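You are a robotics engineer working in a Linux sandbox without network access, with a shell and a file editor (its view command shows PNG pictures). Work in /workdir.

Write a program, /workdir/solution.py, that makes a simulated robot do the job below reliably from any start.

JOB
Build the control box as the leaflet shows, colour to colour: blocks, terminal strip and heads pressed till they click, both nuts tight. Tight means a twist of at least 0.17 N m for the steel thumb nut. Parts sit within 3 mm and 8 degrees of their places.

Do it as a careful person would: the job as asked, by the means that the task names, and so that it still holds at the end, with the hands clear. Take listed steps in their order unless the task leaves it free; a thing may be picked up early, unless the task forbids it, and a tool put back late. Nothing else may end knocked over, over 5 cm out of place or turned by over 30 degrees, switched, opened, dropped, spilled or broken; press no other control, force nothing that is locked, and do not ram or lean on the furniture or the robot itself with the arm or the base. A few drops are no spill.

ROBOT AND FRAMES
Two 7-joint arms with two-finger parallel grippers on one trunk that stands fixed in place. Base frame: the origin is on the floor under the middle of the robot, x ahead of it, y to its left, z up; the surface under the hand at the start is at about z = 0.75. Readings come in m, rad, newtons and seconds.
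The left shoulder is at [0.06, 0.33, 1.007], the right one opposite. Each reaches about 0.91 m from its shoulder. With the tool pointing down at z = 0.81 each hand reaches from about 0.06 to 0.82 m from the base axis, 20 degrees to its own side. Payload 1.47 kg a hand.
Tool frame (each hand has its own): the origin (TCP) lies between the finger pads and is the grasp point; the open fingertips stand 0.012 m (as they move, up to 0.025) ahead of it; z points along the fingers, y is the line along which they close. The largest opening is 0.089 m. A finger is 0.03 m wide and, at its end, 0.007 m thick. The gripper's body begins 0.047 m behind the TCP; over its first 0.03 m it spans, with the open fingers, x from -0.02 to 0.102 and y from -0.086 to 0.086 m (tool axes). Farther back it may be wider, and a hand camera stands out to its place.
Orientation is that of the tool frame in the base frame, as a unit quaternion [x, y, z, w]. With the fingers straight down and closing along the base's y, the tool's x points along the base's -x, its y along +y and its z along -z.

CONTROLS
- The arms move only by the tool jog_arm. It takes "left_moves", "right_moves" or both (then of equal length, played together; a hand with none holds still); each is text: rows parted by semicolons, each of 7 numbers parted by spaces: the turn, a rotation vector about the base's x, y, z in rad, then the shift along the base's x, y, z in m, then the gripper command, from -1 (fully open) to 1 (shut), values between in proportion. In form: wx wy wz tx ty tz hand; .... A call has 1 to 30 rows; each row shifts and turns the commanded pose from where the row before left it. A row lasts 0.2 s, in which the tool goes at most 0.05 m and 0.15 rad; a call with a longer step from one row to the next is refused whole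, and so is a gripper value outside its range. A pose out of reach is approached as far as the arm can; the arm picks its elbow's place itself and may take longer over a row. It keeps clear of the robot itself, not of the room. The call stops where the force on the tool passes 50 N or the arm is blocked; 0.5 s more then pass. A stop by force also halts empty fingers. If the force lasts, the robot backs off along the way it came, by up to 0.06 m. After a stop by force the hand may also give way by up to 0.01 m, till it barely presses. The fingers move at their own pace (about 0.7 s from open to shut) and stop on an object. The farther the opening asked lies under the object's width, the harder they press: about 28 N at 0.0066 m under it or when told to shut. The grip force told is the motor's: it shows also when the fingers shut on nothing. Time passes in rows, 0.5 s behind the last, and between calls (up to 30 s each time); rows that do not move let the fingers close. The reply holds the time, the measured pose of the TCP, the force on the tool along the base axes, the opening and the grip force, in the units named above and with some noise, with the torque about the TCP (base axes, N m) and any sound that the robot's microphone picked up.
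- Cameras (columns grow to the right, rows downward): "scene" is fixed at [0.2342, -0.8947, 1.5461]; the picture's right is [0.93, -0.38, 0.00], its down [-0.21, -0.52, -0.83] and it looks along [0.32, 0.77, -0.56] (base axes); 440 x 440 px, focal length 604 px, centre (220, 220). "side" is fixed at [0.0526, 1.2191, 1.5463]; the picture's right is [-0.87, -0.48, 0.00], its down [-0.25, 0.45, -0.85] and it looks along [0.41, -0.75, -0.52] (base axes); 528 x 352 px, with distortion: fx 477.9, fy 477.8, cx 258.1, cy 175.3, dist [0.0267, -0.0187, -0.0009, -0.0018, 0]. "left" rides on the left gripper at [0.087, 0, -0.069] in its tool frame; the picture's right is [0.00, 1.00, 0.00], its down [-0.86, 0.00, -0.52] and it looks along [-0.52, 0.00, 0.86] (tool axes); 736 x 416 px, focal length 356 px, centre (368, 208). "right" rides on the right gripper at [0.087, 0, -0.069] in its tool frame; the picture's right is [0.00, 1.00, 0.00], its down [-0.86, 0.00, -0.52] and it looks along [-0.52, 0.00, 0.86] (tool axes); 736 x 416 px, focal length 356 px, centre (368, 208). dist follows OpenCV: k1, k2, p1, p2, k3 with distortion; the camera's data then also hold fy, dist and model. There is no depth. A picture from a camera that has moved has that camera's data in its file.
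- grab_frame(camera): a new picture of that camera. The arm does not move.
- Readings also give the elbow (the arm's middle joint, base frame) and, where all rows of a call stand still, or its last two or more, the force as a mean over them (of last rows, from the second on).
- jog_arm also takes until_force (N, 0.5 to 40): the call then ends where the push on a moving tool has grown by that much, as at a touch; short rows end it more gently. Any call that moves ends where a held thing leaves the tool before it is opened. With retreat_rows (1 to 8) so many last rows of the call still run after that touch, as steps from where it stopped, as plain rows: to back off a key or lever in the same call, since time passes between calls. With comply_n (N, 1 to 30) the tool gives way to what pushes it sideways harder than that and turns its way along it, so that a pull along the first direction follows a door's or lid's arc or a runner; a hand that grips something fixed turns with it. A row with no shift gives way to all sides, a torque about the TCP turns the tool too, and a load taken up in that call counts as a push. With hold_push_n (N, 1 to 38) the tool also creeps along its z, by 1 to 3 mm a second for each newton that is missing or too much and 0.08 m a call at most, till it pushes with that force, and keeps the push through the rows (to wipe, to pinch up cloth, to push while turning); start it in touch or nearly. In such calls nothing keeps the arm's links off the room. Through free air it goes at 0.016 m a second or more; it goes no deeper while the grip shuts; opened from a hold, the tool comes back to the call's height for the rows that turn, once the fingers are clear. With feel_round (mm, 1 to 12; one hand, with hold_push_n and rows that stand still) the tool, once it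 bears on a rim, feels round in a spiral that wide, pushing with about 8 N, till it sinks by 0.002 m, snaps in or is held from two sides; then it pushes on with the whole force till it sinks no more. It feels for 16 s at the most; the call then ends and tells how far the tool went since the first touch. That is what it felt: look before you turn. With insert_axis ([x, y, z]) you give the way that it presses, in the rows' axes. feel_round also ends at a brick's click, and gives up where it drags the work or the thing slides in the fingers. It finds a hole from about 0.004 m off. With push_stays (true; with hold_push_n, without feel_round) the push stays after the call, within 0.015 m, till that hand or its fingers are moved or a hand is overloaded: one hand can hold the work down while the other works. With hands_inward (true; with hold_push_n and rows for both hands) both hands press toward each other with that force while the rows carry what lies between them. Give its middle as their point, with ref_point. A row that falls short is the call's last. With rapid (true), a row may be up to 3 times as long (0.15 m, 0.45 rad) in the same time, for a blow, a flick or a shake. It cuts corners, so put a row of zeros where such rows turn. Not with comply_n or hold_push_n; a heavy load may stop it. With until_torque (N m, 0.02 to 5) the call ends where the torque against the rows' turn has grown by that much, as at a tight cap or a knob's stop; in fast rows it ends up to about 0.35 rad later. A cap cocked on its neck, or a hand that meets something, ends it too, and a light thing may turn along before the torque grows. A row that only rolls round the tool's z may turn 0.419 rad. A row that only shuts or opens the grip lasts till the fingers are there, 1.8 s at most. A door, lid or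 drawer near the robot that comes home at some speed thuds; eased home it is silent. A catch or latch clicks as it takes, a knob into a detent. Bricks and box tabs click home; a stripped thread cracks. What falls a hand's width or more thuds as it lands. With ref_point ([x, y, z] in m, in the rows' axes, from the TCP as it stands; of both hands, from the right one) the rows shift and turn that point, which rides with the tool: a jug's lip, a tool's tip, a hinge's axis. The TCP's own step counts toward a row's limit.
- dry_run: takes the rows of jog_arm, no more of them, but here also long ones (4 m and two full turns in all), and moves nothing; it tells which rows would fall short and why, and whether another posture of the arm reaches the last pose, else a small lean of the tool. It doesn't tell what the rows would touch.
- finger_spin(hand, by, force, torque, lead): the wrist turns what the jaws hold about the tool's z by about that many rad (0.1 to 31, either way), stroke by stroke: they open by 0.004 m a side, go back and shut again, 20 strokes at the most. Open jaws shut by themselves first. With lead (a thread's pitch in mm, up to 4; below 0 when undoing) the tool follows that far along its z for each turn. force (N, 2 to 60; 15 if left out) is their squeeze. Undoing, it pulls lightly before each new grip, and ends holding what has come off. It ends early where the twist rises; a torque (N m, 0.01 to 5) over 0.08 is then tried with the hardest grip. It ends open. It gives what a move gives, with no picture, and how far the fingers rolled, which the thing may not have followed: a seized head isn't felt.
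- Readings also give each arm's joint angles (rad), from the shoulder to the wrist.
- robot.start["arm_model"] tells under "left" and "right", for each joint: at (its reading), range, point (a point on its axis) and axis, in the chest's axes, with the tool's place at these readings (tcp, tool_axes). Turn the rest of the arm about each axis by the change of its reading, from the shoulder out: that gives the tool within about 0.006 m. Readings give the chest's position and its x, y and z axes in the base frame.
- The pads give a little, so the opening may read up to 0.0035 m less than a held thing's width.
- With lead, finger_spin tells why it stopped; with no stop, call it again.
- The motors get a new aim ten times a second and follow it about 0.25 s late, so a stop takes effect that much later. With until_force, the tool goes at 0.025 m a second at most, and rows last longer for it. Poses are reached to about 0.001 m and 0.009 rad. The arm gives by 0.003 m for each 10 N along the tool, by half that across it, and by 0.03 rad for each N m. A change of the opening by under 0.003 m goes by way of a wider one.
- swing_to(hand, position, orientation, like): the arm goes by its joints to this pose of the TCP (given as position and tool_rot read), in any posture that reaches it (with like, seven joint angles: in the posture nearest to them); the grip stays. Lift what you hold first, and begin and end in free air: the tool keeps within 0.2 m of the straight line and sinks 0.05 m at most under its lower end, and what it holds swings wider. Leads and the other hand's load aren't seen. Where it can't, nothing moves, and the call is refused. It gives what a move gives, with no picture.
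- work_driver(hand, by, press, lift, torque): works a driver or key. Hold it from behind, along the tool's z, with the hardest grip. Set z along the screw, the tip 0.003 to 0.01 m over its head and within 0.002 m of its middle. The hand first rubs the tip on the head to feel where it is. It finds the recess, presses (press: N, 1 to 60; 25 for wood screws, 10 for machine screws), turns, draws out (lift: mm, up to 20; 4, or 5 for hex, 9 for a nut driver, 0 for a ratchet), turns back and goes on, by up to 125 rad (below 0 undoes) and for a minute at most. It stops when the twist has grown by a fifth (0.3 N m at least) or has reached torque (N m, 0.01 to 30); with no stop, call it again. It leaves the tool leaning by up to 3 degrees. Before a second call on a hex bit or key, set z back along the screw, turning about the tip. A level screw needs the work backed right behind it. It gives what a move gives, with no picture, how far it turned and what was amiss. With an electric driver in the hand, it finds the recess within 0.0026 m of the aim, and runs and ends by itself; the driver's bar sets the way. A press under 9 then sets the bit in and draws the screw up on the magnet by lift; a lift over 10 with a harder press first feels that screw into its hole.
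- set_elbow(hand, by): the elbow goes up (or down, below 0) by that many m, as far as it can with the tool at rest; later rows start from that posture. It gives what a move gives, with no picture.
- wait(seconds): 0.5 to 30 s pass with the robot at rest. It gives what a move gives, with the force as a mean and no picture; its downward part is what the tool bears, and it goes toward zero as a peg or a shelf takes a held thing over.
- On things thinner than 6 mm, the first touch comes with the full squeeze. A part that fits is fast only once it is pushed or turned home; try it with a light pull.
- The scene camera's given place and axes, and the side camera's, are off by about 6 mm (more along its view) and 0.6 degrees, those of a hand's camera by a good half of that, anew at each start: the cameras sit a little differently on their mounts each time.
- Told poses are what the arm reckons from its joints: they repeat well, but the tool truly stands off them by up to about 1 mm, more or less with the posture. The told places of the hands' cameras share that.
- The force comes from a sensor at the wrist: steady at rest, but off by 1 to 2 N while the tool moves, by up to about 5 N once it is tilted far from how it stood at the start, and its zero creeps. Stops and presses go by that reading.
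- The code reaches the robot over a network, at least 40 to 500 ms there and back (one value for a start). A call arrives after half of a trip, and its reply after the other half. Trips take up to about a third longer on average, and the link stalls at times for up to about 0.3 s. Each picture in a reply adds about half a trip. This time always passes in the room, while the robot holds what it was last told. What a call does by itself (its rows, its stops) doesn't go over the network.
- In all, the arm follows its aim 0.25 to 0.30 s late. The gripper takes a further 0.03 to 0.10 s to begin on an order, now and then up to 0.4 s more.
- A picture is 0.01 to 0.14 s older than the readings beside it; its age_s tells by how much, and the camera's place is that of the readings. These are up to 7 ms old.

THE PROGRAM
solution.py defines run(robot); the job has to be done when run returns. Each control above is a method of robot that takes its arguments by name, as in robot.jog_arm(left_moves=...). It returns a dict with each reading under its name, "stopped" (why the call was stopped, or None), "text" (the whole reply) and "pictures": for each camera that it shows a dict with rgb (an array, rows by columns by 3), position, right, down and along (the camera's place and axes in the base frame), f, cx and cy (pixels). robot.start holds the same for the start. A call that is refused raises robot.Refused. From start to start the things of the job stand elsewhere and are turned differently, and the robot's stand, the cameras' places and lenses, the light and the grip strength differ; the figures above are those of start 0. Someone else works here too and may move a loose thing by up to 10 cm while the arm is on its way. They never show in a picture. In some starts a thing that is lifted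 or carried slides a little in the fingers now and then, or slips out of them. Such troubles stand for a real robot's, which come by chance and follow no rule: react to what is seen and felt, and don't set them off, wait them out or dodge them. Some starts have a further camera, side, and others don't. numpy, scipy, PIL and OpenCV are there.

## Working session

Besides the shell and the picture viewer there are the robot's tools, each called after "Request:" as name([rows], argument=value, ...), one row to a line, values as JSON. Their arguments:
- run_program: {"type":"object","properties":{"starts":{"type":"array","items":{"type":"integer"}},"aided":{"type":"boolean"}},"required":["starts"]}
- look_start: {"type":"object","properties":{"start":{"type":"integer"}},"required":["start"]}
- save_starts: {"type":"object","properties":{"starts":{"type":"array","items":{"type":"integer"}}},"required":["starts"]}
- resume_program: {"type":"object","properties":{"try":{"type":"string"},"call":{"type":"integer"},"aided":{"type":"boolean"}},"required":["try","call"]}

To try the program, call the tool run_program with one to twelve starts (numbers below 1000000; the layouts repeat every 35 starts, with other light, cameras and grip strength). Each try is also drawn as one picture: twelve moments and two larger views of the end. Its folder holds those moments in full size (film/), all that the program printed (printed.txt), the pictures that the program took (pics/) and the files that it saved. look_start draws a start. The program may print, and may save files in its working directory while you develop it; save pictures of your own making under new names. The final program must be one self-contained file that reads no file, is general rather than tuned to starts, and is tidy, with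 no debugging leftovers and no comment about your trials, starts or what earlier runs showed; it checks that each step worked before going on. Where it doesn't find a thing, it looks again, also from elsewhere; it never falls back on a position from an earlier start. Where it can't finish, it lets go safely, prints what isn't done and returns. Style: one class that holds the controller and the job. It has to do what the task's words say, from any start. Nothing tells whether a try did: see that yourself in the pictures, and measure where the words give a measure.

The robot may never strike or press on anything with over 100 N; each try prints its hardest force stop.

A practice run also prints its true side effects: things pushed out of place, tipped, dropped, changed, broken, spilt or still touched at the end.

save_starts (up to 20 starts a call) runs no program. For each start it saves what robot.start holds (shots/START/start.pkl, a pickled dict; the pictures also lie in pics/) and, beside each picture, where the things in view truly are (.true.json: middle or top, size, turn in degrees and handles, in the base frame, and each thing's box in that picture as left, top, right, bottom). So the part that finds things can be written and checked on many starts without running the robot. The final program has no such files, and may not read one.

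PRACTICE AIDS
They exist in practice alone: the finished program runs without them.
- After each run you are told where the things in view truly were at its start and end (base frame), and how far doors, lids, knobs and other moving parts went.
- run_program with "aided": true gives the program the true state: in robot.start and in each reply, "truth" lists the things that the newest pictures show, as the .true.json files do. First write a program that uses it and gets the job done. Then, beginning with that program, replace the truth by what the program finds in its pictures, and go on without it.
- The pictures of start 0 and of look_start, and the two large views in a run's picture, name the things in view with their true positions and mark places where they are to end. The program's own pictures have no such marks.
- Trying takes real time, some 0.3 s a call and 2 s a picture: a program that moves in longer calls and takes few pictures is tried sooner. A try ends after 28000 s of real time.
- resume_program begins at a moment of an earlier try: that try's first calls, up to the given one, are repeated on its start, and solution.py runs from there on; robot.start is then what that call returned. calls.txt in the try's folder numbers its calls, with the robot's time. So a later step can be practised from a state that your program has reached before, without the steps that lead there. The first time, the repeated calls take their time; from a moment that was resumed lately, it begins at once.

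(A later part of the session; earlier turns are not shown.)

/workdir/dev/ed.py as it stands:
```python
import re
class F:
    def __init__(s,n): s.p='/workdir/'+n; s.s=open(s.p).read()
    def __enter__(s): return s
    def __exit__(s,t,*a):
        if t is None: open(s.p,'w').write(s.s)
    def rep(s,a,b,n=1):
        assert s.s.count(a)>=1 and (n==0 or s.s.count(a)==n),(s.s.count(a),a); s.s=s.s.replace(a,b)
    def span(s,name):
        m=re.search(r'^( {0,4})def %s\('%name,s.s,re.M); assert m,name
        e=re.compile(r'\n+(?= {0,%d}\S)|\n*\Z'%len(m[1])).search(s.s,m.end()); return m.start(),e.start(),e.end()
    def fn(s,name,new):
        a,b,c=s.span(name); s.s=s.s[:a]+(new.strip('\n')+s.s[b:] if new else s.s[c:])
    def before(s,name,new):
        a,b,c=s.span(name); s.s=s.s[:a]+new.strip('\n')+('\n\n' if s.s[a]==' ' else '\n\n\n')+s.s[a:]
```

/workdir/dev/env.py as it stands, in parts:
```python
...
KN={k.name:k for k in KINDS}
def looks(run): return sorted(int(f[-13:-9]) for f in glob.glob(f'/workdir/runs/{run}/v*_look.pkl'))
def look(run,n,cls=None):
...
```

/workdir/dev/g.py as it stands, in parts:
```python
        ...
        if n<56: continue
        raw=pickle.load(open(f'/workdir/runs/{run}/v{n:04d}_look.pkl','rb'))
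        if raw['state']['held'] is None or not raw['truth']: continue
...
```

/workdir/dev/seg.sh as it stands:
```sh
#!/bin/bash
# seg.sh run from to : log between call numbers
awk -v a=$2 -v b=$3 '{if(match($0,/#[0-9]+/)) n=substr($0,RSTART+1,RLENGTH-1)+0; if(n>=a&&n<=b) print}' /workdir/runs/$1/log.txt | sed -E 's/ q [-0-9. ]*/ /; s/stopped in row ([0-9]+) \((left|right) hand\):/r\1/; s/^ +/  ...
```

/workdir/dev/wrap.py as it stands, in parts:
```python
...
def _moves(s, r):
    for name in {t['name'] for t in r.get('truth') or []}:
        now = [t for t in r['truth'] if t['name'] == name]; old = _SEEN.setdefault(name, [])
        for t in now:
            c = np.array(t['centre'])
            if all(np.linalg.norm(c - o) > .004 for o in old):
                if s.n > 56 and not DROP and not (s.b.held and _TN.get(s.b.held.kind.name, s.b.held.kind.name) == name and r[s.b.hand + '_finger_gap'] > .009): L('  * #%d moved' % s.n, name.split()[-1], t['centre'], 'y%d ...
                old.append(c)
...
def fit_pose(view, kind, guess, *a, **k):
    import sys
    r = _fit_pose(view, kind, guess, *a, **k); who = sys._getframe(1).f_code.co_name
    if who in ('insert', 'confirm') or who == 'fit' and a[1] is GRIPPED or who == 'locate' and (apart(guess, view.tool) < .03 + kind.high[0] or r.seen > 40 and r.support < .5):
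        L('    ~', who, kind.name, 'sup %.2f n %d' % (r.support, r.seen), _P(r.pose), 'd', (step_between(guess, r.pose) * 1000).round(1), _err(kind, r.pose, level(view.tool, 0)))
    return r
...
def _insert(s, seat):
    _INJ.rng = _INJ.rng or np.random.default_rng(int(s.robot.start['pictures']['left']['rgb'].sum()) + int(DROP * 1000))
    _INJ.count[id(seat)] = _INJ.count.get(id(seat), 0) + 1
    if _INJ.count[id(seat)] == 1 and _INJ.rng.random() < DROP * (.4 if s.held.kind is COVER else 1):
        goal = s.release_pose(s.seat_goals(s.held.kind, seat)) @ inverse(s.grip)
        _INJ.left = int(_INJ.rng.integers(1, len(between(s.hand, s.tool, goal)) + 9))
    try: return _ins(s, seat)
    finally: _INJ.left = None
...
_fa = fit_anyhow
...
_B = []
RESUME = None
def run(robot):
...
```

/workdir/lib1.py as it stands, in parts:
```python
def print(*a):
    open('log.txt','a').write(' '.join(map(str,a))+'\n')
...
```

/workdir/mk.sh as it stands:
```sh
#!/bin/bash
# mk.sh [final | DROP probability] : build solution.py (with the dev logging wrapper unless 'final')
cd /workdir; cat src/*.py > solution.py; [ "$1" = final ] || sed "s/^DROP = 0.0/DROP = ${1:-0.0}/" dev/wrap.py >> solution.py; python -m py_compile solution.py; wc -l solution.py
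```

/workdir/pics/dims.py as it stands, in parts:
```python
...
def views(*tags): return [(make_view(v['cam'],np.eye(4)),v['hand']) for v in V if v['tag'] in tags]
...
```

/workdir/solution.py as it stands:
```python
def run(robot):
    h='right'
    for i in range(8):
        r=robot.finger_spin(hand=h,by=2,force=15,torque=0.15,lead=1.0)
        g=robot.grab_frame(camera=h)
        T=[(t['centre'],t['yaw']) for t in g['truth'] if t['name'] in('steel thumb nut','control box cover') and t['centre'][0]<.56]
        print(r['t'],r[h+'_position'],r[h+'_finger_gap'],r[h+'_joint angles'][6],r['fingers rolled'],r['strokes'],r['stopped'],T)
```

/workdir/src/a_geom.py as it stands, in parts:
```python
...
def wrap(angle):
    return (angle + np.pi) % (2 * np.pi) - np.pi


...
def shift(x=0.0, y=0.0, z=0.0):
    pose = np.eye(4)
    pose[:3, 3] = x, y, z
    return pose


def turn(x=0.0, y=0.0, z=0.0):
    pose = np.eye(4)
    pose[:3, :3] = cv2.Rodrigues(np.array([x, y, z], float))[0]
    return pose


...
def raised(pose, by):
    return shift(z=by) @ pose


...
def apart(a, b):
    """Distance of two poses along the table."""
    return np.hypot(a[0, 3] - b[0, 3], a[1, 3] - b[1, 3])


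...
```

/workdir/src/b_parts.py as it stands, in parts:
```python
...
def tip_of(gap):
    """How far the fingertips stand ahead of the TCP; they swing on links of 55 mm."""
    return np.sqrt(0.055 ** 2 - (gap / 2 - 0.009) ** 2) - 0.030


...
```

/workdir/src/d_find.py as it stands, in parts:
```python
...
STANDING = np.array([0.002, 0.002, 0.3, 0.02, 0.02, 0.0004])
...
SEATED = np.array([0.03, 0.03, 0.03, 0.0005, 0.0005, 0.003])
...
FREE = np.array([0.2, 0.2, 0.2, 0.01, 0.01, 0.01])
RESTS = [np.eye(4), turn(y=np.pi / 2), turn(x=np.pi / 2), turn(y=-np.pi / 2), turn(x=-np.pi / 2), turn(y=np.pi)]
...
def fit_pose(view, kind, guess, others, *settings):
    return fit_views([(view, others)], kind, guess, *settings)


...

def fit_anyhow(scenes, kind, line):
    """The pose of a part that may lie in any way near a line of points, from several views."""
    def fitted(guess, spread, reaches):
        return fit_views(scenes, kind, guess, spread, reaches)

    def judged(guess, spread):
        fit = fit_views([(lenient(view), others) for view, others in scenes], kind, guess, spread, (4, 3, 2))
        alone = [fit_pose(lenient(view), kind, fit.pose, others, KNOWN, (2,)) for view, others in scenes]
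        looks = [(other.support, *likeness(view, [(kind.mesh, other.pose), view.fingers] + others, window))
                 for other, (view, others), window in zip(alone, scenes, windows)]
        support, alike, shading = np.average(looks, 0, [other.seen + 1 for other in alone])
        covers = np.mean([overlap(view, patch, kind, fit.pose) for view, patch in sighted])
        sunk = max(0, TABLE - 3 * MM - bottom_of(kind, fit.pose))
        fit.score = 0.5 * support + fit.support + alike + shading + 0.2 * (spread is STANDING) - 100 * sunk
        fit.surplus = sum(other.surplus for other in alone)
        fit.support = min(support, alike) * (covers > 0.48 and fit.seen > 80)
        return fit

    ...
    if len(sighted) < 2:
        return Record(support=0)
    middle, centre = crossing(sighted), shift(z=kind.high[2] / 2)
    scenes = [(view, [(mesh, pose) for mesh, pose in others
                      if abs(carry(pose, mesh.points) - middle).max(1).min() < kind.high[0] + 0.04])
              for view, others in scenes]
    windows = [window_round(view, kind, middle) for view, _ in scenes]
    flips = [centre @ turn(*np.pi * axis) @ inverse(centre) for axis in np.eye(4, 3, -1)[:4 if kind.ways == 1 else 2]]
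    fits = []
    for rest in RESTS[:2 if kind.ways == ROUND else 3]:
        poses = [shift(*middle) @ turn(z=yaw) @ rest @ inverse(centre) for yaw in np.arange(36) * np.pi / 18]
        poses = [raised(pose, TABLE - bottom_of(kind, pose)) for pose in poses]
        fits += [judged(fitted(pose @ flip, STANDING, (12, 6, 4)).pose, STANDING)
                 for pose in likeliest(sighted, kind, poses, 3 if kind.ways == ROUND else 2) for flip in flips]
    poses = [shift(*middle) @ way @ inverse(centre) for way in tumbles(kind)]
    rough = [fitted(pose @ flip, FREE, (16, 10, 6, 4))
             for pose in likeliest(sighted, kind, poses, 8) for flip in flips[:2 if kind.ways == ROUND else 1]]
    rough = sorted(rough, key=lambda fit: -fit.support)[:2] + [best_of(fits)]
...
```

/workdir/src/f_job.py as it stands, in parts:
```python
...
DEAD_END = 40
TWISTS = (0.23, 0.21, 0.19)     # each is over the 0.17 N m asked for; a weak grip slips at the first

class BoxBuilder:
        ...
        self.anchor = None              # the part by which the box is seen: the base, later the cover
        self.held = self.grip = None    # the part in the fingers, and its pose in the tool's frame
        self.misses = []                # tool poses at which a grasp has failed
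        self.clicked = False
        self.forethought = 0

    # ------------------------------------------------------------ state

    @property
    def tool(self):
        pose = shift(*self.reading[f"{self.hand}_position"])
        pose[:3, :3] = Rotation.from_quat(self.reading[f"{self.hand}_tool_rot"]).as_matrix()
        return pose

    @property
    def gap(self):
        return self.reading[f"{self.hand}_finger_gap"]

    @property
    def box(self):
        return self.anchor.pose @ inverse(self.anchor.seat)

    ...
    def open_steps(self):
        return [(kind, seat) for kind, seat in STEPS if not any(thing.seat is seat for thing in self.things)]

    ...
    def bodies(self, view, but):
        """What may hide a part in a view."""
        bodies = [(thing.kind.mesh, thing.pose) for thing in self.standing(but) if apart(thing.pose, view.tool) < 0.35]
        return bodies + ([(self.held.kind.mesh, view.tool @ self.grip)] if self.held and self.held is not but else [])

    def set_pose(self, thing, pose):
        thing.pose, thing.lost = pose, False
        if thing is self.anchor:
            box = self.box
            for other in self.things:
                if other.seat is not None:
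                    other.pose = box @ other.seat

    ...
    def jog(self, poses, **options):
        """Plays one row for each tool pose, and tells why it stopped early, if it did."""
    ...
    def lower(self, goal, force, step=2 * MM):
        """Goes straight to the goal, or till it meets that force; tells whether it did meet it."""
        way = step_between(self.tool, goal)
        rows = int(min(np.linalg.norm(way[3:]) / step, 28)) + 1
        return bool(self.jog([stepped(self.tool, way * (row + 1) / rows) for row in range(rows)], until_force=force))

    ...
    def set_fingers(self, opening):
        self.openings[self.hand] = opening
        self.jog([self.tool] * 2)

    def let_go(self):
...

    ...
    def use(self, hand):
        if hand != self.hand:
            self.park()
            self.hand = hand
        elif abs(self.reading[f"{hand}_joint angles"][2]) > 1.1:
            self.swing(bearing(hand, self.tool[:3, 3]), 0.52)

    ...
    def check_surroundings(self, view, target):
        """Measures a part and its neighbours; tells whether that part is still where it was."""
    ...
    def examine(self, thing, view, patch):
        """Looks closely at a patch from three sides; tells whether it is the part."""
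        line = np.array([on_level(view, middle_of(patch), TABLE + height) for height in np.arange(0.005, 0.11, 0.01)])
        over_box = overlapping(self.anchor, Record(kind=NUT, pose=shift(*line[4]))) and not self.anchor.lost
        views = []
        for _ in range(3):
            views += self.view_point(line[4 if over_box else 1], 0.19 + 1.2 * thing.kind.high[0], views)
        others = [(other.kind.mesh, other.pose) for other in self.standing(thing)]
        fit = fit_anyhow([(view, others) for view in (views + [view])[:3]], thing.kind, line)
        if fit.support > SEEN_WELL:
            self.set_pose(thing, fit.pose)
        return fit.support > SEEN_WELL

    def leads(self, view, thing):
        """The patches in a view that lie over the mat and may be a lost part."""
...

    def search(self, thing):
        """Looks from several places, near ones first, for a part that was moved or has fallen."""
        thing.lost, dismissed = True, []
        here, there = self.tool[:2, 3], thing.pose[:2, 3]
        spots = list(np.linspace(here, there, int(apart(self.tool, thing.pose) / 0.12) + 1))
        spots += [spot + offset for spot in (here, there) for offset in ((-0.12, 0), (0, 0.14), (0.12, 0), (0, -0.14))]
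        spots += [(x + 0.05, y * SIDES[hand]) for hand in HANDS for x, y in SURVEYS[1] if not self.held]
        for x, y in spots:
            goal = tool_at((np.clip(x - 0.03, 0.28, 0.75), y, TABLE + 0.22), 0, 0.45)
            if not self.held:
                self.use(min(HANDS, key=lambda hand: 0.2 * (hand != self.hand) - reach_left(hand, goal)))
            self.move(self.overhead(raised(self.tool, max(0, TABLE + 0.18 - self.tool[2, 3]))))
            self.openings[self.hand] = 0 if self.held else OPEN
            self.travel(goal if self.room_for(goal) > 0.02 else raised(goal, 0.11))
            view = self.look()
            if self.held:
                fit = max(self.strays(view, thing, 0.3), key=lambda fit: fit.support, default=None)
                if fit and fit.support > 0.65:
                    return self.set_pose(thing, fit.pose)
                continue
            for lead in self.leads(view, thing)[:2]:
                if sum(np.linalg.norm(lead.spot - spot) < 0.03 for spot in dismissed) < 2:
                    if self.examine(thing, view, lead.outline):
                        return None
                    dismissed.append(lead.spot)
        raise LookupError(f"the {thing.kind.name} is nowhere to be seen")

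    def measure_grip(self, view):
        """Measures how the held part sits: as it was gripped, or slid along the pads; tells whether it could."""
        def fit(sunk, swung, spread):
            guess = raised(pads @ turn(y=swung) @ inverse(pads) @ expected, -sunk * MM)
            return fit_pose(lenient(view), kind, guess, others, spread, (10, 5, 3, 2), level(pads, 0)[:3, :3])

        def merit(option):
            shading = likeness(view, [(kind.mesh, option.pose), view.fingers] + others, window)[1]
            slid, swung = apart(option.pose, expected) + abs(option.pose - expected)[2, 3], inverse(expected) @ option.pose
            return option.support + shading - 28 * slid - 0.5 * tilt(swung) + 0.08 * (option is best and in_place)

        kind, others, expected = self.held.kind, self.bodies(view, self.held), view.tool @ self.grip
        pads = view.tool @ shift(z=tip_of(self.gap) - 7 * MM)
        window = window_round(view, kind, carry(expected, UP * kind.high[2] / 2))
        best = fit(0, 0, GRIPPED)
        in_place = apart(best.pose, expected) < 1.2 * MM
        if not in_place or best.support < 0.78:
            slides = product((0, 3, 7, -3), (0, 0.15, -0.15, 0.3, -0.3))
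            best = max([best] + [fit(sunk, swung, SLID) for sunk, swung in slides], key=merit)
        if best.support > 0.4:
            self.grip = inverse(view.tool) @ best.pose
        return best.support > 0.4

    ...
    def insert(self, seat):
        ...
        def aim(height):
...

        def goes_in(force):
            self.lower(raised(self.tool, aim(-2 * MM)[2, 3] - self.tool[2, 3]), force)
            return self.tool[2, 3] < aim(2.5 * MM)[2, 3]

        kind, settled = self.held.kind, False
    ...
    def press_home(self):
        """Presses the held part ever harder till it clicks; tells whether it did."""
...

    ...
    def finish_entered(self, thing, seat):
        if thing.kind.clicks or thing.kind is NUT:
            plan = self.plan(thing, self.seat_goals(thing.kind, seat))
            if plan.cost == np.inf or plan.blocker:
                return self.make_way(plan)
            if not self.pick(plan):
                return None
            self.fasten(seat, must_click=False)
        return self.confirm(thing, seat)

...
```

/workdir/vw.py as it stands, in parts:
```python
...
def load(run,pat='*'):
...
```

```bash
cd /workdir
cat > /tmp/e.py <<'E'
exec(open('/workdir/dev/ed.py').read())
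with F('src/f_job.py') as f:
    f.rep('''TWISTS = (''','''NUT_WIDTH = 2 * NUT.high[0]
NUT_LEAD = 1.0                  # mm for each turn
FREE_TURNS = 5.4                # of the six from the stud's tip to the cover
TWISTS = (''')
    f.fn('spin','''
    def roll(self, by, **options):
        rows = int(abs(by) / 0.4) + 1
        return self.jog([self.tool @ turn(z=by * (row + 1) / rows) for row in range(rows)], **options)

    def run_down(self):
        """Spins a nut from the stud's tip most of the way down, with the jaws kept narrow to pass the necks."""
        left = 2 * np.pi * FREE_TURNS
        while left > 0.1:
            by = np.clip(2.4 - self.joints[6], 0, min(left, 2.75))
            if self.roll(by, until_torque=0.15):
                return
            left -= by
            self.set_fingers(NUT_WIDTH + 7 * MM)
            self.jog([raised(self.tool, -NUT_LEAD * MM * by / (2 * np.pi))])
            self.roll(-1.4 - self.joints[6])
            self.set_fingers(NUT_WIDTH - 3 * MM)
            if not -2 * MM < self.gap - NUT_WIDTH < 3 * MM:
                raise RuntimeError("the fingers lost the nut")

    def spin(self, by, torque, **options):
        """Turns the nut between the fingers; tells whether the twist rose to that torque."""
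        self.reading = self.robot.finger_spin(hand=self.hand, by=by, force=15, torque=torque, **options)
        self.openings[self.hand] = NUT_WIDTH + 0.012
        if abs(self.gap - self.openings[self.hand]) > 0.008:
            raise RuntimeError("the fingers lost the nut")
        return "torque asked" in (self.reading["stopped"] or "")
''')
    f.fn('tighten','''
    def tighten(self, seat, fresh):
        """Spins the held nut down its stud, takes a deeper hold and brings it to its torque."""
        nut, self.held = self.held, None
        nut.pose, nut.lost = self.tool @ self.grip, True
        if fresh:
            self.run_down()
        deep = (self.box @ seat)[2, 3] + 3 * MM + tip_of(NUT_WIDTH)
        for _ in range(24):
            if self.spin(2, 0.15, lead=NUT_LEAD):
                self.lower(raised(self.tool, deep - self.tool[2, 3]), 4)
                if any(self.spin(0.7, torque) for torque in TWISTS):
                    return
        raise RuntimeError("the nut does not get tight")
''')
    f.fn('fasten','''
    def fasten(self, seat, fresh=True):
        """Makes the held part fast on its seat and lets go. One that is not freshly set there may be fast already."""
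        thing = self.held
        if thing.kind is NUT:
            return self.tighten(seat, fresh)
        silent = thing.kind.clicks and not self.press_home()
        self.let_go()
        if silent and fresh:
            thing.lost = True
            raise RuntimeError(f"the {thing.kind.name} did not click")
''')
    f.rep("self.fasten(seat, must_click=False)","self.fasten(seat, fresh=False)")
    f.rep('''    @property
    def box(self):''','''    @property
    def joints(self):
        return self.reading[f"{self.hand}_joint angles"]

    @property
    def box(self):''')
    f.rep('''abs(self.reading[f"{hand}_joint angles"][2]) > 1.1''','abs(self.joints[2]) > 1.1')
    f.rep('''            return self.tool[2, 3] < aim(2.5 * MM)[2, 3]
''','''            falls_home = entry > 0.018
            return self.tool[2, 3] < aim((9 if falls_home else 2.5) * MM)[2, 3]
''')
    f.rep("product((0, 3, 7, -3), ","product((0, 3, 7, -3, -7), ")
    f.rep('''        fit = fit_anyhow([(view, others) for view in (views + [view])[:3]], thing.kind, line)
''','''        seats = [raised(self.box @ seat, kind.short / 2) for kind, seat in self.open_steps() if kind is thing.kind]
        fit = fit_anyhow([(view, others) for view in (views + [view])[:3]], thing.kind, line, seats)
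''')
    f.before('search','''
    def found_seated(self, view, thing):
        """Tells whether a lost part shows in one of its seats, which may hide most of it."""
        fits = [fit_pose(view, kind, self.box @ seat, self.bodies(view, thing), SEATED, (6, 3, 2))
                for kind, seat in self.open_steps()[:3] if kind is thing.kind]
        fits = [fit for fit in fits if fit.support > 0.62 and fit.seen > 20]
        if fits:
            self.set_pose(thing, max(fits, key=lambda fit: fit.support).pose)
        return bool(fits)
''')
    f.rep('''                continue
            for lead in self.leads(view, thing)[:2]:''','''                continue
            self.check_surroundings(view, None)
            if self.found_seated(view, thing):
                return None
            for lead in self.leads(view, thing)[:2]:''')
with F('src/d_find.py') as f:
    f.rep('''def fit_anyhow(scenes, kind, line):
    """The pose of a part that may lie in any way near a line of points, from several views."""''','''def fit_anyhow(scenes, kind, line, seats=()):
    """The pose of a part that may lie in any way near a line of points, or in a seat there, from several views."""''')
    f.rep("0.2 * (spread is STANDING)","0.2 * (spread is not FREE)")
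    f.rep('''    fits = []
    for rest in RESTS[''','''    fits = [judged(fitted(seat, SEATED, (12, 6, 4)).pose, SEATED) for seat in seats if apart(seat, shift(*middle)) < 0.015]
    for rest in RESTS[''')
with F('dev/wrap.py') as f:
    f.rep('''def fit_anyhow(scenes, kind, line):
    r = _fa(scenes, kind, line)''','''def fit_anyhow(scenes, kind, line, seats):
    r = _fa(scenes, kind, line, seats)''')
    f.rep("if who in ('insert', 'confirm')","if who in ('insert', 'confirm', 'found_seated') or a[1:] and a[1] is SEATED")
E
python /tmp/e.py && ./mk.sh; ls dev; cat dev/res* 2>/dev/null | head -20
```

```text
1876 solution.py
011_start0.pkl
011_start1.pkl
011_start17.pkl
011_start23.pkl
011_start31.pkl
011_start6.pkl
ed.py
env.py
g.py
g2.py
h.py
held.py
joint.py
joint0.pkl
joint3.pkl
seg.sh
shape.py
show.py
slide.py
sum.py
t1.py
t2.py
t3.py
t4.py
wrap.py
x.py
x2.py
x3.py
```

```bash
cd /workdir && cat > dev/resume.py <<'E'
# resume.py RUN N : patch the dev solution.py so that it goes on from look N of RUN (then resume_program call=N)
import sys,pickle,glob
run,n=sys.argv[1],int(sys.argv[2])
n=min(k for k in (int(f[-13:-9]) for f in glob.glob(f'/workdir/runs/{run}/v*_look.pkl')) if k>=n)
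d=pickle.load(open(f'/workdir/runs/{run}/v{n:04d}_look.pkl','rb'))['state']
import zlib,base64
s=open('/workdir/solution.py').read().replace('RESUME = None','import zlib,base64\nRESUME = (%d, zlib.decompress(base64.b64decode(%r)))'%(n,base64.b64encode(zlib.compress(pickle.dumps(d)))))
open('/workdir/solution.py','w').write(s);print('call',n)
E
python dev/resume.py 024_start34 242
```

```text
call 242
```

Request:
resume_program(try="024_start34", call=242, aided=true)

```text
start 34: the program ran to its end; ended at 559 s after 13 calls; force stops 0; side effects: none; picture: runs/027_start34/film.png
truly, at the start (base frame, m): control box base middle [0.609, -0.017, 0.781], turned -162.0 degrees; cable gland middle [0.615, 0.161, 0.758], turned -170.0 degrees; control box cover middle [0.616, 0.374, 0.775], turned 34.0 degrees; button collar middle [0.384, -0.265, 0.755], turned -48.0 degrees; plunger middle [0.479, -0.24, 0.77], turned -30.0 degrees; button collar middle [0.715, -0.199, 0.755], turned -77.0 degrees; plunger middle [0.48, 0.082, 0.77], turned -24.0 degrees; button collar middle [0.625, -0.296, 0.755], turned 142.0 degrees; pilot lamp middle [0.386, -0.149, 0.77], turned -158.0 degrees; contact block middle [0.404, 0.01, 0.768], turned -157.0 degrees; contact block middle [0.424, 0.176, 0.768], turned 138.0 degrees; contact block middle [0.516, 0.196, 0.768], turned 48.0 degrees; terminal strip middle [0.455, 0.329, 0.766], turned -155.0 degrees; steel thumb nut middle [0.566, -0.211, 0.757], turned -32.0 degrees; steel thumb nut middle [0.509, -0.305, 0.757], turned 100.0 degrees; stop mushroom middle [0.843, -0.185, 0.767], turned 20.0 degrees
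truly, at the end (base frame, m): control box base middle [0.538, -0.032, 0.781], turned -161.0 degrees; cable gland middle [0.416, -0.074, 0.765], turned -161.0 degrees; control box cover middle [0.537, -0.033, 0.799], turned -161.0 degrees; button collar middle [0.384, -0.265, 0.755], turned -48.0 degrees; plunger middle [0.479, -0.24, 0.77], turned -30.0 degrees; button collar middle [0.715, -0.199, 0.755], turned -77.0 degrees; plunger middle [0.48, 0.082, 0.77], turned -24.0 degrees; button collar middle [0.625, -0.296, 0.755], turned 142.0 degrees; pilot lamp middle [0.386, -0.149, 0.77], turned -158.0 degrees; contact block middle [0.587, -0.015, 0.776], turned -160.0 degrees; contact block middle [0.538, -0.032, 0.776], turned -161.0 degrees; contact block middle [0.489, -0.049, 0.776], turned 19.0 degrees; terminal strip middle [0.513, -0.041, 0.774], turned -161.0 degrees; steel thumb nut middle [0.629, -0.001, 0.811], turned -33.0 degrees; steel thumb nut middle [0.509, -0.305, 0.757], turned 100.0 degrees; stop mushroom middle [0.843, -0.185, 0.767], turned 20.0 degrees
Stopped, as 'left'. Not done: thumb nut, collar, collar, collar, plunger, plunger, pilot lamp, mushroom head, start head, lamp lens.
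```

```bash
cd /workdir && cut -c1-150 runs/027_start34/log.txt | head -24
```

```text
  * #243 moved collar [0.384, -0.265, 0.755] y-48 t0
  * #243 moved collar [0.715, -0.199, 0.755] y-77 t0
  * #243 moved collar [0.625, -0.296, 0.755] y142 t0
  * #243 moved strip [0.513, -0.041, 0.774] y-161 t0
  * #243 moved cover [0.537, -0.033, 0.799] y-161 t0
  * #243 moved mushroom [0.843, -0.185, 0.767] y20 t0
  * #243 moved plunger [0.479, -0.24, 0.77] y-30 t0
  * #243 moved plunger [0.48, 0.082, 0.77] y-24 t0
  * #243 moved lamp [0.386, -0.149, 0.77] y-158 t0
  * #243 moved nut [0.629, -0.001, 0.811] y-33 t0
  * #243 moved nut [0.509, -0.305, 0.757] y100 t0
  * #243 moved block [0.587, -0.015, 0.776] y-160 t0
  * #243 moved block [0.538, -0.032, 0.776] y-161 t0
  * #243 moved block [0.489, -0.049, 0.776] y19 t0
  * #243 moved base [0.538, -0.032, 0.781] y-161 t0
  * #243 moved gland [0.416, -0.074, 0.765] y-161 t5
    #244 look 
== thumb nut x97  #244 t 542 cpu 1
  pick thumb nut right (0.5094 -0.3052 0.7500 y0.0 t0.0) cost 0.00 lean 0.00 open 38 w 24 -> 
      #245 jog_a r  t 542.8 [0.5094, -0.3052, 0.8293] F [-0.2, -0.3, -0.6] gap 0.0381 q 0.0 0.1 0.0 2.3 0.0 0.7 -0.2  
      #246 jog_a r  t 544.6 [0.5094, -0.3053, 0.8293] F [-0.3, -0.1, -0.5] gap 0.0381 q 0.0 0.1 0.0 2.3 0.0 0.7 -0.2  
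    #248 look 
    ~ locate thumb nut sup 0.72 n 82 (0.5092 -0.3053 0.7500 y0.0 t0.0) d [ 0.  -0.1  0.  -0.2 -0.  -0. ] ERR [-0.1  0.3  0.7] tilt 0
      #249 jog_a r 5 t 548.8 [0.5092, -0.3051, 0.7922] F [-0.1, -0.2, -0.3] gap 0.0381 q 0.0 0.2 0.0 2.3 -0.0 0.6 -0.2  
```

```bash
cd /workdir && sed -i "s/s.robot.start\['pictures'\]\['left'\]\['rgb'\]/list(s.robot.start['pictures'].values())[0]['rgb']/" dev/wrap.py && ./mk.sh && python dev/resume.py 024_start34 242
```

```text
1876 solution.py
call 242
```

Request:
resume_program(try="024_start34", call=242, aided=true)

```text
start 34: the program ran to its end; ended at 979 s after 254 calls; force stops 0; side effects: none; picture: runs/028_start34/film.png
truly, at the start (base frame, m): control box base middle [0.609, -0.017, 0.781], turned -162.0 degrees; cable gland middle [0.615, 0.161, 0.758], turned -170.0 degrees; control box cover middle [0.616, 0.374, 0.775], turned 34.0 degrees; button collar middle [0.384, -0.265, 0.755], turned -48.0 degrees; plunger middle [0.479, -0.24, 0.77], turned -30.0 degrees; button collar middle [0.715, -0.199, 0.755], turned -77.0 degrees; plunger middle [0.48, 0.082, 0.77], turned -24.0 degrees; button collar middle [0.625, -0.296, 0.755], turned 142.0 degrees; pilot lamp middle [0.386, -0.149, 0.77], turned -158.0 degrees; contact block middle [0.404, 0.01, 0.768], turned -157.0 degrees; contact block middle [0.424, 0.176, 0.768], turned 138.0 degrees; contact block middle [0.516, 0.196, 0.768], turned 48.0 degrees; terminal strip middle [0.455, 0.329, 0.766], turned -155.0 degrees; steel thumb nut middle [0.566, -0.211, 0.757], turned -32.0 degrees; steel thumb nut middle [0.509, -0.305, 0.757], turned 100.0 degrees; stop mushroom middle [0.843, -0.185, 0.767], turned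 20.0 degrees
truly, at the end (base frame, m): control box base middle [0.539, -0.033, 0.781], turned -161.0 degrees; cable gland middle [0.417, -0.076, 0.765], turned -161.0 degrees; control box cover middle [0.538, -0.034, 0.799], turned -161.0 degrees; button collar middle [0.538, -0.033, 0.809], turned -36.0 degrees; plunger middle [0.538, -0.034, 0.814], turned -11.0 degrees; button collar middle [0.489, -0.05, 0.809], turned -28.0 degrees; plunger middle [0.587, -0.016, 0.814], turned -35.0 degrees; button collar middle [0.588, -0.016, 0.809], turned 176.0 degrees; pilot lamp middle [0.49, -0.051, 0.814], turned -153.0 degrees; steel thumb nut middle [0.63, -0.001, 0.811], turned -33.0 degrees; steel thumb nut middle [0.447, -0.065, 0.811], turned 96.0 degrees; stop mushroom middle [0.701, -0.151, 0.767], turned 83.0 degrees; start button head middle [0.474, -0.147, 0.762], turned 164.0 degrees; lamp lens middle [0.482, -0.355, 0.766], turned 180.0 degrees
truly, parts that move: stapler arm turns from 0 (shut) to 9 (open) degrees: -0 at the start, -0 to -0 on the way, -0 at the end
Stopped, as 'yaw'. Not done: mushroom head, start head, lamp lens.
```

```bash
cd /workdir && sed -i "s/(t\['yaw'\], t\['tilt'\]))/(t.get('yaw', 0), t.get('tilt', 0)))/" dev/wrap.py; dev/seg.sh 028_start34 259 272 130 | grep -v "locate [^ct]"; grep -c jog_a runs/028_start34/log.txt; grep -A1 finge runs/028_start34/log.txt | sed -E 's/^ +//; s/ F \[[^]]*\]//' | cut -c1-210
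```

```text
 #259  r [0.4468, -0.0651, 0.8506] F [-0.2, -0.4, -0.8] gap 0.0244 
 #260  r [0.4458, -0.064, 0.8476] F [0.1, -0.3, -0.7] gap 0.0244 
 #261  r [0.447, -0.0648, 0.8461] F [0.1, -0.3, -1.0] gap 0.0244 
 #262  r 3 [0.447, -0.0645, 0.8392] F [-0.5, -0.8, 0.1] gap 0.0244 r5 TOUCH 
 #263  r [0.4464, -0.0651, 0.8389] F [-1.1, -1.2, -1.7] gap 0.0244 
 #264  r [0.4469, -0.0649, 0.8394] F [0.1, -0.5, -0.6] gap 0.0305 
 #265  r [0.4469, -0.0649, 0.8393] F [-0.1, -0.4, -0.5] gap 0.0305 
 #266  r [0.4469, -0.0652, 0.8386] F [0.1, -0.3, -0.6] gap 0.0305 
 #267  r [0.4466, -0.0653, 0.8386] F [0.1, -0.2, -0.6] gap 0.0241 
 #268  r [0.4464, -0.0648, 0.8383] F [-1.4, -1.1, -0.4] gap 0.0241 
 #269  r [0.4471, -0.0648, 0.8389] F [-0.2, -0.4, -0.6] gap 0.0305 
 #270  r [0.447, -0.0649, 0.8388] F [-0.2, -0.4, -0.4] gap 0.0305 
 #271  r [0.4465, -0.0646, 0.8391] F [-0.3, -0.2, -0.2] gap 0.0305 
 #272  r [0.4465, -0.0647, 0.8391] F [0.0, -0.3, -0.5] gap 0.0241 
183
#328 finge r  t 673.4 [0.4467, -0.0653, 0.8341] gap 0.0372 q 0.4 0.2 0.2 2.2 -0.1 0.8 0.6  {'fingers rolled': 2.007, 'strokes': 2}
#329 finge r  t 681.3 [0.4461, -0.0652, 0.8336] gap 0.0372 q 0.6 0.2 0.0 2.2 -0.1 0.8 2.5  {'fingers rolled': 2.007, 'strokes': 2}
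#330 finge r  t 699.9 [0.4466, -0.0648, 0.8342] gap 0.0367 q 0.5 0.2 0.1 2.2 -0.1 0.8 1.8 the twist at the wrist rose to the torque asked for {'fingers rolled': 0.175, 'strokes': 2}
#331 jog_a r 4 t 701.4 [0.4471, -0.0642, 0.832] gap 0.0353 q 0.5 0.2 0.1 2.2 -0.1 0.8 1.8  
#332 finge r  t 714.9 [0.4472, -0.0641, 0.832] gap 0.0367 q 0.6 0.2 0.0 2.2 -0.1 0.8 2.4 the twist at the wrist rose to the torque asked for {'fingers rolled': 0.419, 'strokes': 2}
#333 jog_a r  t 716.5 [0.4469, -0.0647, 0.8651] gap 0.0361 q 0.6 0.1 0.0 2.2 -0.0 0.8 2.4  
```

```bash
cd /workdir && ./mk.sh 0.3
```

```text
1876 solution.py
```

Request:
run_program(starts=[47,49,53,63,65,67], aided=true)

```text
start 47: the program ran to its end; ended at 3845 s after 1522 calls; force stops 0; side effects: none; picture: runs/029_start47/film.png
truly, at the start (base frame, m): control box base middle [0.592, -0.016, 0.781], turned -91.0 degrees; cable gland middle [0.61, 0.158, 0.758], turned 10.0 degrees; control box cover middle [0.538, 0.336, 0.775], turned -7.0 degrees; button collar middle [0.674, -0.147, 0.755], turned 88.0 degrees; plunger middle [0.439, -0.026, 0.77], turned -115.0 degrees; button collar middle [0.758, 0.003, 0.755], turned 67.0 degrees; plunger middle [0.494, -0.174, 0.77], turned -113.0 degrees; button collar middle [0.676, -0.312, 0.755], turned 17.0 degrees; pilot lamp middle [0.507, 0.132, 0.77], turned -115.0 degrees; contact block middle [0.476, 0.257, 0.768], turned -165.0 degrees; contact block middle [0.769, -0.082, 0.768], turned -86.0 degrees; contact block middle [0.51, 0.067, 0.768], turned -170.0 degrees; terminal strip middle [0.526, 0.2, 0.766], turned 40.0 degrees; steel thumb nut middle [0.683, -0.028, 0.757], turned -129.0 degrees; steel thumb nut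 middle [0.451, -0.147, 0.757], turned -12.0 degrees; stop mushroom middle [0.591, -0.192, 0.767], turned 106.0 degrees
truly, at the end (base frame, m): control box base middle [0.589, -0.015, 0.781], turned -90.0 degrees; cable gland middle [0.589, -0.144, 0.765], turned -90.0 degrees; control box cover middle [0.588, -0.015, 0.799], turned -90.0 degrees; button collar middle [0.588, 0.037, 0.809], turned 133.0 degrees; plunger middle [0.589, 0.037, 0.814], turned -132.0 degrees; button collar middle [0.588, -0.068, 0.809], turned 103.0 degrees; plunger middle [0.589, -0.016, 0.814], turned 21.0 degrees; button collar middle [0.641, 0.003, 0.755], turned -114.0 degrees; pilot lamp middle [0.589, -0.067, 0.814], turned 23.0 degrees; contact block middle [0.589, 0.037, 0.776], turned -90.0 degrees; contact block middle [0.589, -0.015, 0.776], turned -91.0 degrees; contact block middle [0.589, -0.067, 0.776], turned -90.0 degrees; terminal strip middle [0.589, -0.041, 0.774], turned -90.0 degrees; steel thumb nut middle [0.589, -0.112, 0.811], turned 79.0 degrees; steel thumb nut middle [0.589, 0.082, 0.811], turned 157.0 degrees; stop mushroom middle [0.588, 0.037, 0.832], turned 60.0 degrees
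The control box is built.

start 49: the program ran to its end; ended at 2513 s after 1089 calls; force stops 0; side effects: none; picture: runs/029_start49/film.png
truly, at the start (base frame, m): control box base middle [0.565, 0.15, 0.781], turned -90.0 degrees; cable gland middle [0.475, 0.214, 0.758], turned -115.0 degrees; control box cover middle [0.521, 0.469, 0.775], turned 11.0 degrees; button collar middle [0.677, 0.077, 0.755], turned 40.0 degrees; plunger middle [0.532, 0.329, 0.77], turned -129.0 degrees; button collar middle [0.449, 0.086, 0.755], turned -179.0 degrees; plunger middle [0.42, -0.108, 0.77], turned 106.0 degrees; button collar middle [0.749, 0.034, 0.755], turned -111.0 degrees; pilot lamp middle [0.683, -0.065, 0.77], turned -157.0 degrees; contact block middle [0.592, 0.348, 0.768], turned -10.0 degrees; contact block middle [0.657, 0.161, 0.768], turned -145.0 degrees; contact block middle [0.394, 0.314, 0.768], turned -165.0 degrees; terminal strip middle [0.664, 0.283, 0.766], turned -154.0 degrees; steel thumb nut middle [0.492, 0.276, 0.757], turned -133.0 degrees; steel thumb nut middle [0.772, -0.302, 0.757], turned 145.0 degrees; stop mushroom middle [0.405, 0.155, 0.767], turned 142.0 degrees
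truly, at the end (base frame, m): control box base middle [0.567, 0.158, 0.781], turned -84.0 degrees; cable gland middle [0.581, 0.029, 0.765], turned -84.0 degrees; control box cover middle [0.567, 0.157, 0.799], turned -84.0 degrees; button collar middle [0.633, 0.137, 0.77], turned 100.0 degrees; plunger middle [0.562, 0.208, 0.814], turned -136.0 degrees; button collar middle [0.563, 0.208, 0.809], turned 156.0 degrees; plunger middle [0.567, 0.156, 0.814], turned -27.0 degrees; button collar middle [0.573, 0.104, 0.809], turned -180.0 degrees; pilot lamp middle [0.572, 0.105, 0.814], turned -152.0 degrees; contact block middle [0.561, 0.209, 0.776], turned -84.0 degrees; contact block middle [0.567, 0.158, 0.776], turned -84.0 degrees; contact block middle [0.573, 0.106, 0.776], turned -83.0 degrees; terminal strip middle [0.57, 0.132, 0.774], turned 96.0 degrees; steel thumb nut middle [0.556, 0.254, 0.811], turned 143.0 degrees; steel thumb nut middle [0.577, 0.061, 0.811], turned -122.0 degrees; stop mushroom middle [0.562, 0.208, 0.832], turned 163.0 degrees
The control box is built.

start 53: the program ran to its end; ended at 2035 s after 797 calls; force stops 0; side effects: none; picture: runs/029_start53/film.png
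truly, at the start (base frame, m): control box base middle [0.561, -0.003, 0.781], turned -91.0 degrees; cable gland middle [0.411, 0.139, 0.758], turned 58.0 degrees; control box cover middle [0.674, 0.191, 0.775], turned 94.0 degrees; button collar middle [0.462, -0.128, 0.755], turned 118.0 degrees; plunger middle [0.695, -0.451, 0.77], turned -9.0 degrees; button collar middle [0.644, -0.203, 0.755], turned -127.0 degrees; plunger middle [0.677, -0.1, 0.77], turned 150.0 degrees; button collar middle [0.657, -0.03, 0.755], turned 177.0 degrees; pilot lamp middle [0.396, -0.193, 0.77], turned -49.0 degrees; contact block middle [0.519, 0.283, 0.768], turned -114.0 degrees; contact block middle [0.395, 0.277, 0.768], turned -157.0 degrees; contact block middle [0.52, 0.371, 0.768], turned -51.0 degrees; terminal strip middle [0.569, 0.16, 0.766], turned 124.0 degrees; steel thumb nut middle [0.451, -0.225, 0.757], turned -33.0 degrees; steel thumb nut middle [0.406, 0.011, 0.757], turned -179.0 degrees; stop mushroom middle [0.625, -0.344, 0.767], turned 19.0 degrees
truly, at the end (base frame, m): control box base middle [0.559, 0.001, 0.781], turned -92.0 degrees; cable gland middle [0.553, -0.128, 0.765], turned -92.0 degrees; control box cover middle [0.559, 0.0, 0.799], turned -93.0 degrees; button collar middle [0.562, 0.052, 0.809], turned 85.0 degrees; plunger middle [0.561, 0.052, 0.814], turned 52.0 degrees; button collar middle [0.559, 0.001, 0.809], turned -79.0 degrees; plunger middle [0.559, 0.001, 0.814], turned 116.0 degrees; button collar middle [0.556, -0.051, 0.809], turned -72.0 degrees; pilot lamp middle [0.557, -0.052, 0.814], turned -35.0 degrees; contact block middle [0.559, 0.001, 0.776], turned -92.0 degrees; terminal strip middle [0.557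, -0.025, 0.774], turned 88.0 degrees; steel thumb nut middle [0.554, -0.096, 0.811], turned 142.0 degrees; steel thumb nut middle [0.563, 0.098, 0.811], turned 146.0 degrees; stop mushroom middle [0.561, 0.052, 0.832], turned 61.0 degrees; start button head middle [0.559, 0.0, 0.828], turned -86.0 degrees; lamp lens middle [0.557, -0.052, 0.832], turned 76.0 degrees
The control box is built.

start 63: the program ran to its end; ended at 4697 s after 1886 calls; force stops 0; side effects: none; picture: runs/029_start63/film.png
truly, at the start (base frame, m): control box base middle [0.565, -0.023, 0.781], turned 86.0 degrees; cable gland middle [0.461, 0.198, 0.758], turned -4.0 degrees; control box cover middle [0.466, 0.382, 0.775], turned -114.0 degrees; button collar middle [0.477, -0.272, 0.755], turned 1.0 degrees; plunger middle [0.421, -0.095, 0.77], turned -127.0 degrees; button collar middle [0.515, -0.401, 0.755], turned -102.0 degrees; plunger middle [0.628, -0.088, 0.77], turned 169.0 degrees; button collar middle [0.585, -0.392, 0.755], turned 9.0 degrees; pilot lamp middle [0.629, -0.27, 0.77], turned -155.0 degrees; contact block middle [0.485, 0.024, 0.768], turned -24.0 degrees; contact block middle [0.635, 0.025, 0.768], turned -176.0 degrees; contact block middle [0.463, 0.122, 0.768], turned -115.0 degrees; terminal strip middle [0.574, 0.167, 0.766], turned 130.0 degrees; steel thumb nut middle [0.554, -0.239, 0.757], turned -168.0 degrees; steel thumb nut middle [0.493, -0.328, 0.757], turned 42.0 degrees; stop mushroom middle [0.677, -0.134, 0.767], turned -114.0 degrees
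truly, at the end (base frame, m): control box base middle [0.574, 0.014, 0.781], turned 90.0 degrees; cable gland middle [0.573, 0.143, 0.765], turned 90.0 degrees; control box cover middle [0.575, 0.015, 0.799], turned 90.0 degrees; button collar middle [0.575, 0.068, 0.809], turned 146.0 degrees; plunger middle [0.575, -0.037, 0.814], turned -127.0 degrees; button collar middle [0.575, 0.016, 0.809], turned -26.0 degrees; plunger middle [0.575, 0.016, 0.814], turned -161.0 degrees; button collar middle [0.575, -0.036, 0.809], turned 71.0 degrees; pilot lamp middle [0.574, 0.067, 0.814], turned 151.0 degrees; contact block middle [0.575, -0.038, 0.776], turned 90.0 degrees; contact block middle [0.574, 0.066, 0.776], turned -90.0 degrees; terminal strip middle [0.574, 0.04, 0.774], turned 90.0 degrees; steel thumb nut middle [0.574, 0.111, 0.811], turned -37.0 degrees; steel thumb nut middle [0.575, -0.083, 0.811], turned 115.0 degrees; stop mushroom middle [0.575, -0.037, 0.832], turned -101.0 degrees; start button head middle [0.575, 0.015, 0.828], turned 69.0 degrees
The control box is built.

start 65: the program ran to its end; ended at 1929 s after 859 calls; force stops 0; side effects: none; picture: runs/029_start65/film.png
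truly, at the start (base frame, m): control box base middle [0.532, 0.096, 0.781], turned 90.0 degrees; cable gland middle [0.474, 0.262, 0.758], turned -175.0 degrees; control box cover middle [0.669, 0.382, 0.775], turned 179.0 degrees; button collar middle [0.663, -0.276, 0.755], turned 127.0 degrees; plunger middle [0.408, 0.257, 0.77], turned -55.0 degrees; button collar middle [0.504, -0.157, 0.755], turned 105.0 degrees; plunger middle [0.449, 0.028, 0.77], turned 12.0 degrees; button collar middle [0.67, -0.202, 0.755], turned -162.0 degrees; pilot lamp middle [0.641, 0.022, 0.77], turned -21.0 degrees; contact block middle [0.453, 0.181, 0.768], turned -65.0 degrees; contact block middle [0.625, 0.191, 0.768], turned 97.0 degrees; contact block middle [0.56, -0.094, 0.768], turned -29.0 degrees; terminal strip middle [0.471, 0.32, 0.766], turned -50.0 degrees; steel thumb nut middle [0.489, -0.294, 0.757], turned -26.0 degrees; steel thumb nut middle [0.42, -0.022, 0.757], turned 8.0 degrees; stop mushroom middle [0.62, -0.378, 0.767], turned 96.0 degrees
truly, at the end (base frame, m): control box base middle [0.531, 0.097, 0.781], turned 89.0 degrees; cable gland middle [0.534, 0.226, 0.765], turned 89.0 degrees; control box cover middle [0.531, 0.097, 0.799], turned 88.0 degrees; button collar middle [0.529, 0.045, 0.809], turned -175.0 degrees; plunger middle [0.529, 0.045, 0.814], turned -73.0 degrees; button collar middle [0.531, 0.097, 0.809], turned 144.0 degrees; plunger middle [0.53, 0.097, 0.814], turned 80.0 degrees; button collar middle [0.533, 0.15, 0.809], turned -116.0 degrees; pilot lamp middle [0.533, 0.149, 0.814], turned -37.0 degrees; contact block middle [0.53, 0.045, 0.776], turned -92.0 degrees; contact block middle [0.531, 0.097, 0.776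], turned 89.0 degrees; contact block middle [0.532, 0.149, 0.776], turned -92.0 degrees; terminal strip middle [0.532, 0.123, 0.775], turned -92.0 degrees; steel thumb nut middle [0.533, 0.194, 0.811], turned -37.0 degrees; steel thumb nut middle [0.528, 0.0, 0.811], turned -1.0 degrees; stop mushroom middle [0.529, 0.045, 0.832], turned 138.0 degrees
The control box is built.

start 67: the program ran to its end; ended at 1736 s after 807 calls; force stops 0; side effects: none; picture: runs/029_start67/film.png
truly, at the start (base frame, m): control box base middle [0.561, 0.068, 0.781], turned -87.0 degrees; cable gland middle [0.6, 0.38, 0.758], turned 105.0 degrees; control box cover middle [0.687, 0.353, 0.775], turned 103.0 degrees; button collar middle [0.477, -0.204, 0.755], turned 86.0 degrees; plunger middle [0.694, 0.067, 0.77], turned -142.0 degrees; button collar middle [0.622, -0.409, 0.755], turned -161.0 degrees; plunger middle [0.563, -0.36, 0.77], turned 147.0 degrees; button collar middle [0.644, -0.113, 0.755], turned -72.0 degrees; pilot lamp middle [0.482, -0.404, 0.77], turned 101.0 degrees; contact block middle [0.463, -0.019, 0.768], turned 116.0 degrees; contact block middle [0.59, 0.282, 0.768], turned -108.0 degrees; contact block middle [0.474, 0.069, 0.768], turned 119.0 degrees; terminal strip middle [0.503, 0.286, 0.766], turned -11.0 degrees; steel thumb nut middle [0.517, -0.136, 0.757], turned -134.0 degrees; steel thumb nut middle [0.588, -0.106, 0.757], turned 84.0 degrees; stop mushroom middle [0.644, 0.089, 0.767], turned -169.0 degrees
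truly, at the end (base frame, m): control box base middle [0.556, 0.076, 0.781], turned -88.0 degrees; cable gland middle [0.56, -0.054, 0.765], turned -88.0 degrees; control box cover middle [0.556, 0.075, 0.799], turned -88.0 degrees; button collar middle [0.554, 0.126, 0.809], turned 72.0 degrees; plunger middle [0.556, 0.075, 0.814], turned -107.0 degrees; button collar middle [0.558, 0.023, 0.809], turned -84.0 degrees; button collar middle [0.556, 0.075, 0.809], turned -40.0 degrees; pilot lamp middle [0.557, 0.023, 0.814], turned 148.0 degrees; contact block middle [0.554, 0.127, 0.776], turned 92.0 degrees; contact block middle [0.556, 0.076, 0.776], turned -88.0 degrees; contact block middle [0.558, 0.024, 0.776], turned 92.0 degrees; terminal strip middle [0.557, 0.05, 0.774], turned -88.0 degrees; steel thumb nut middle [0.553, 0.172, 0.811], turned -167.0 degrees; steel thumb nut middle [0.559, -0.021, 0.816], turned 37.0 degrees; stop mushroom middle [0.554, 0.127, 0.832], turned -167.0 degrees; start button head middle [0.556, 0.075, 0.828], turned 175.0 degrees
The control box is built.
```

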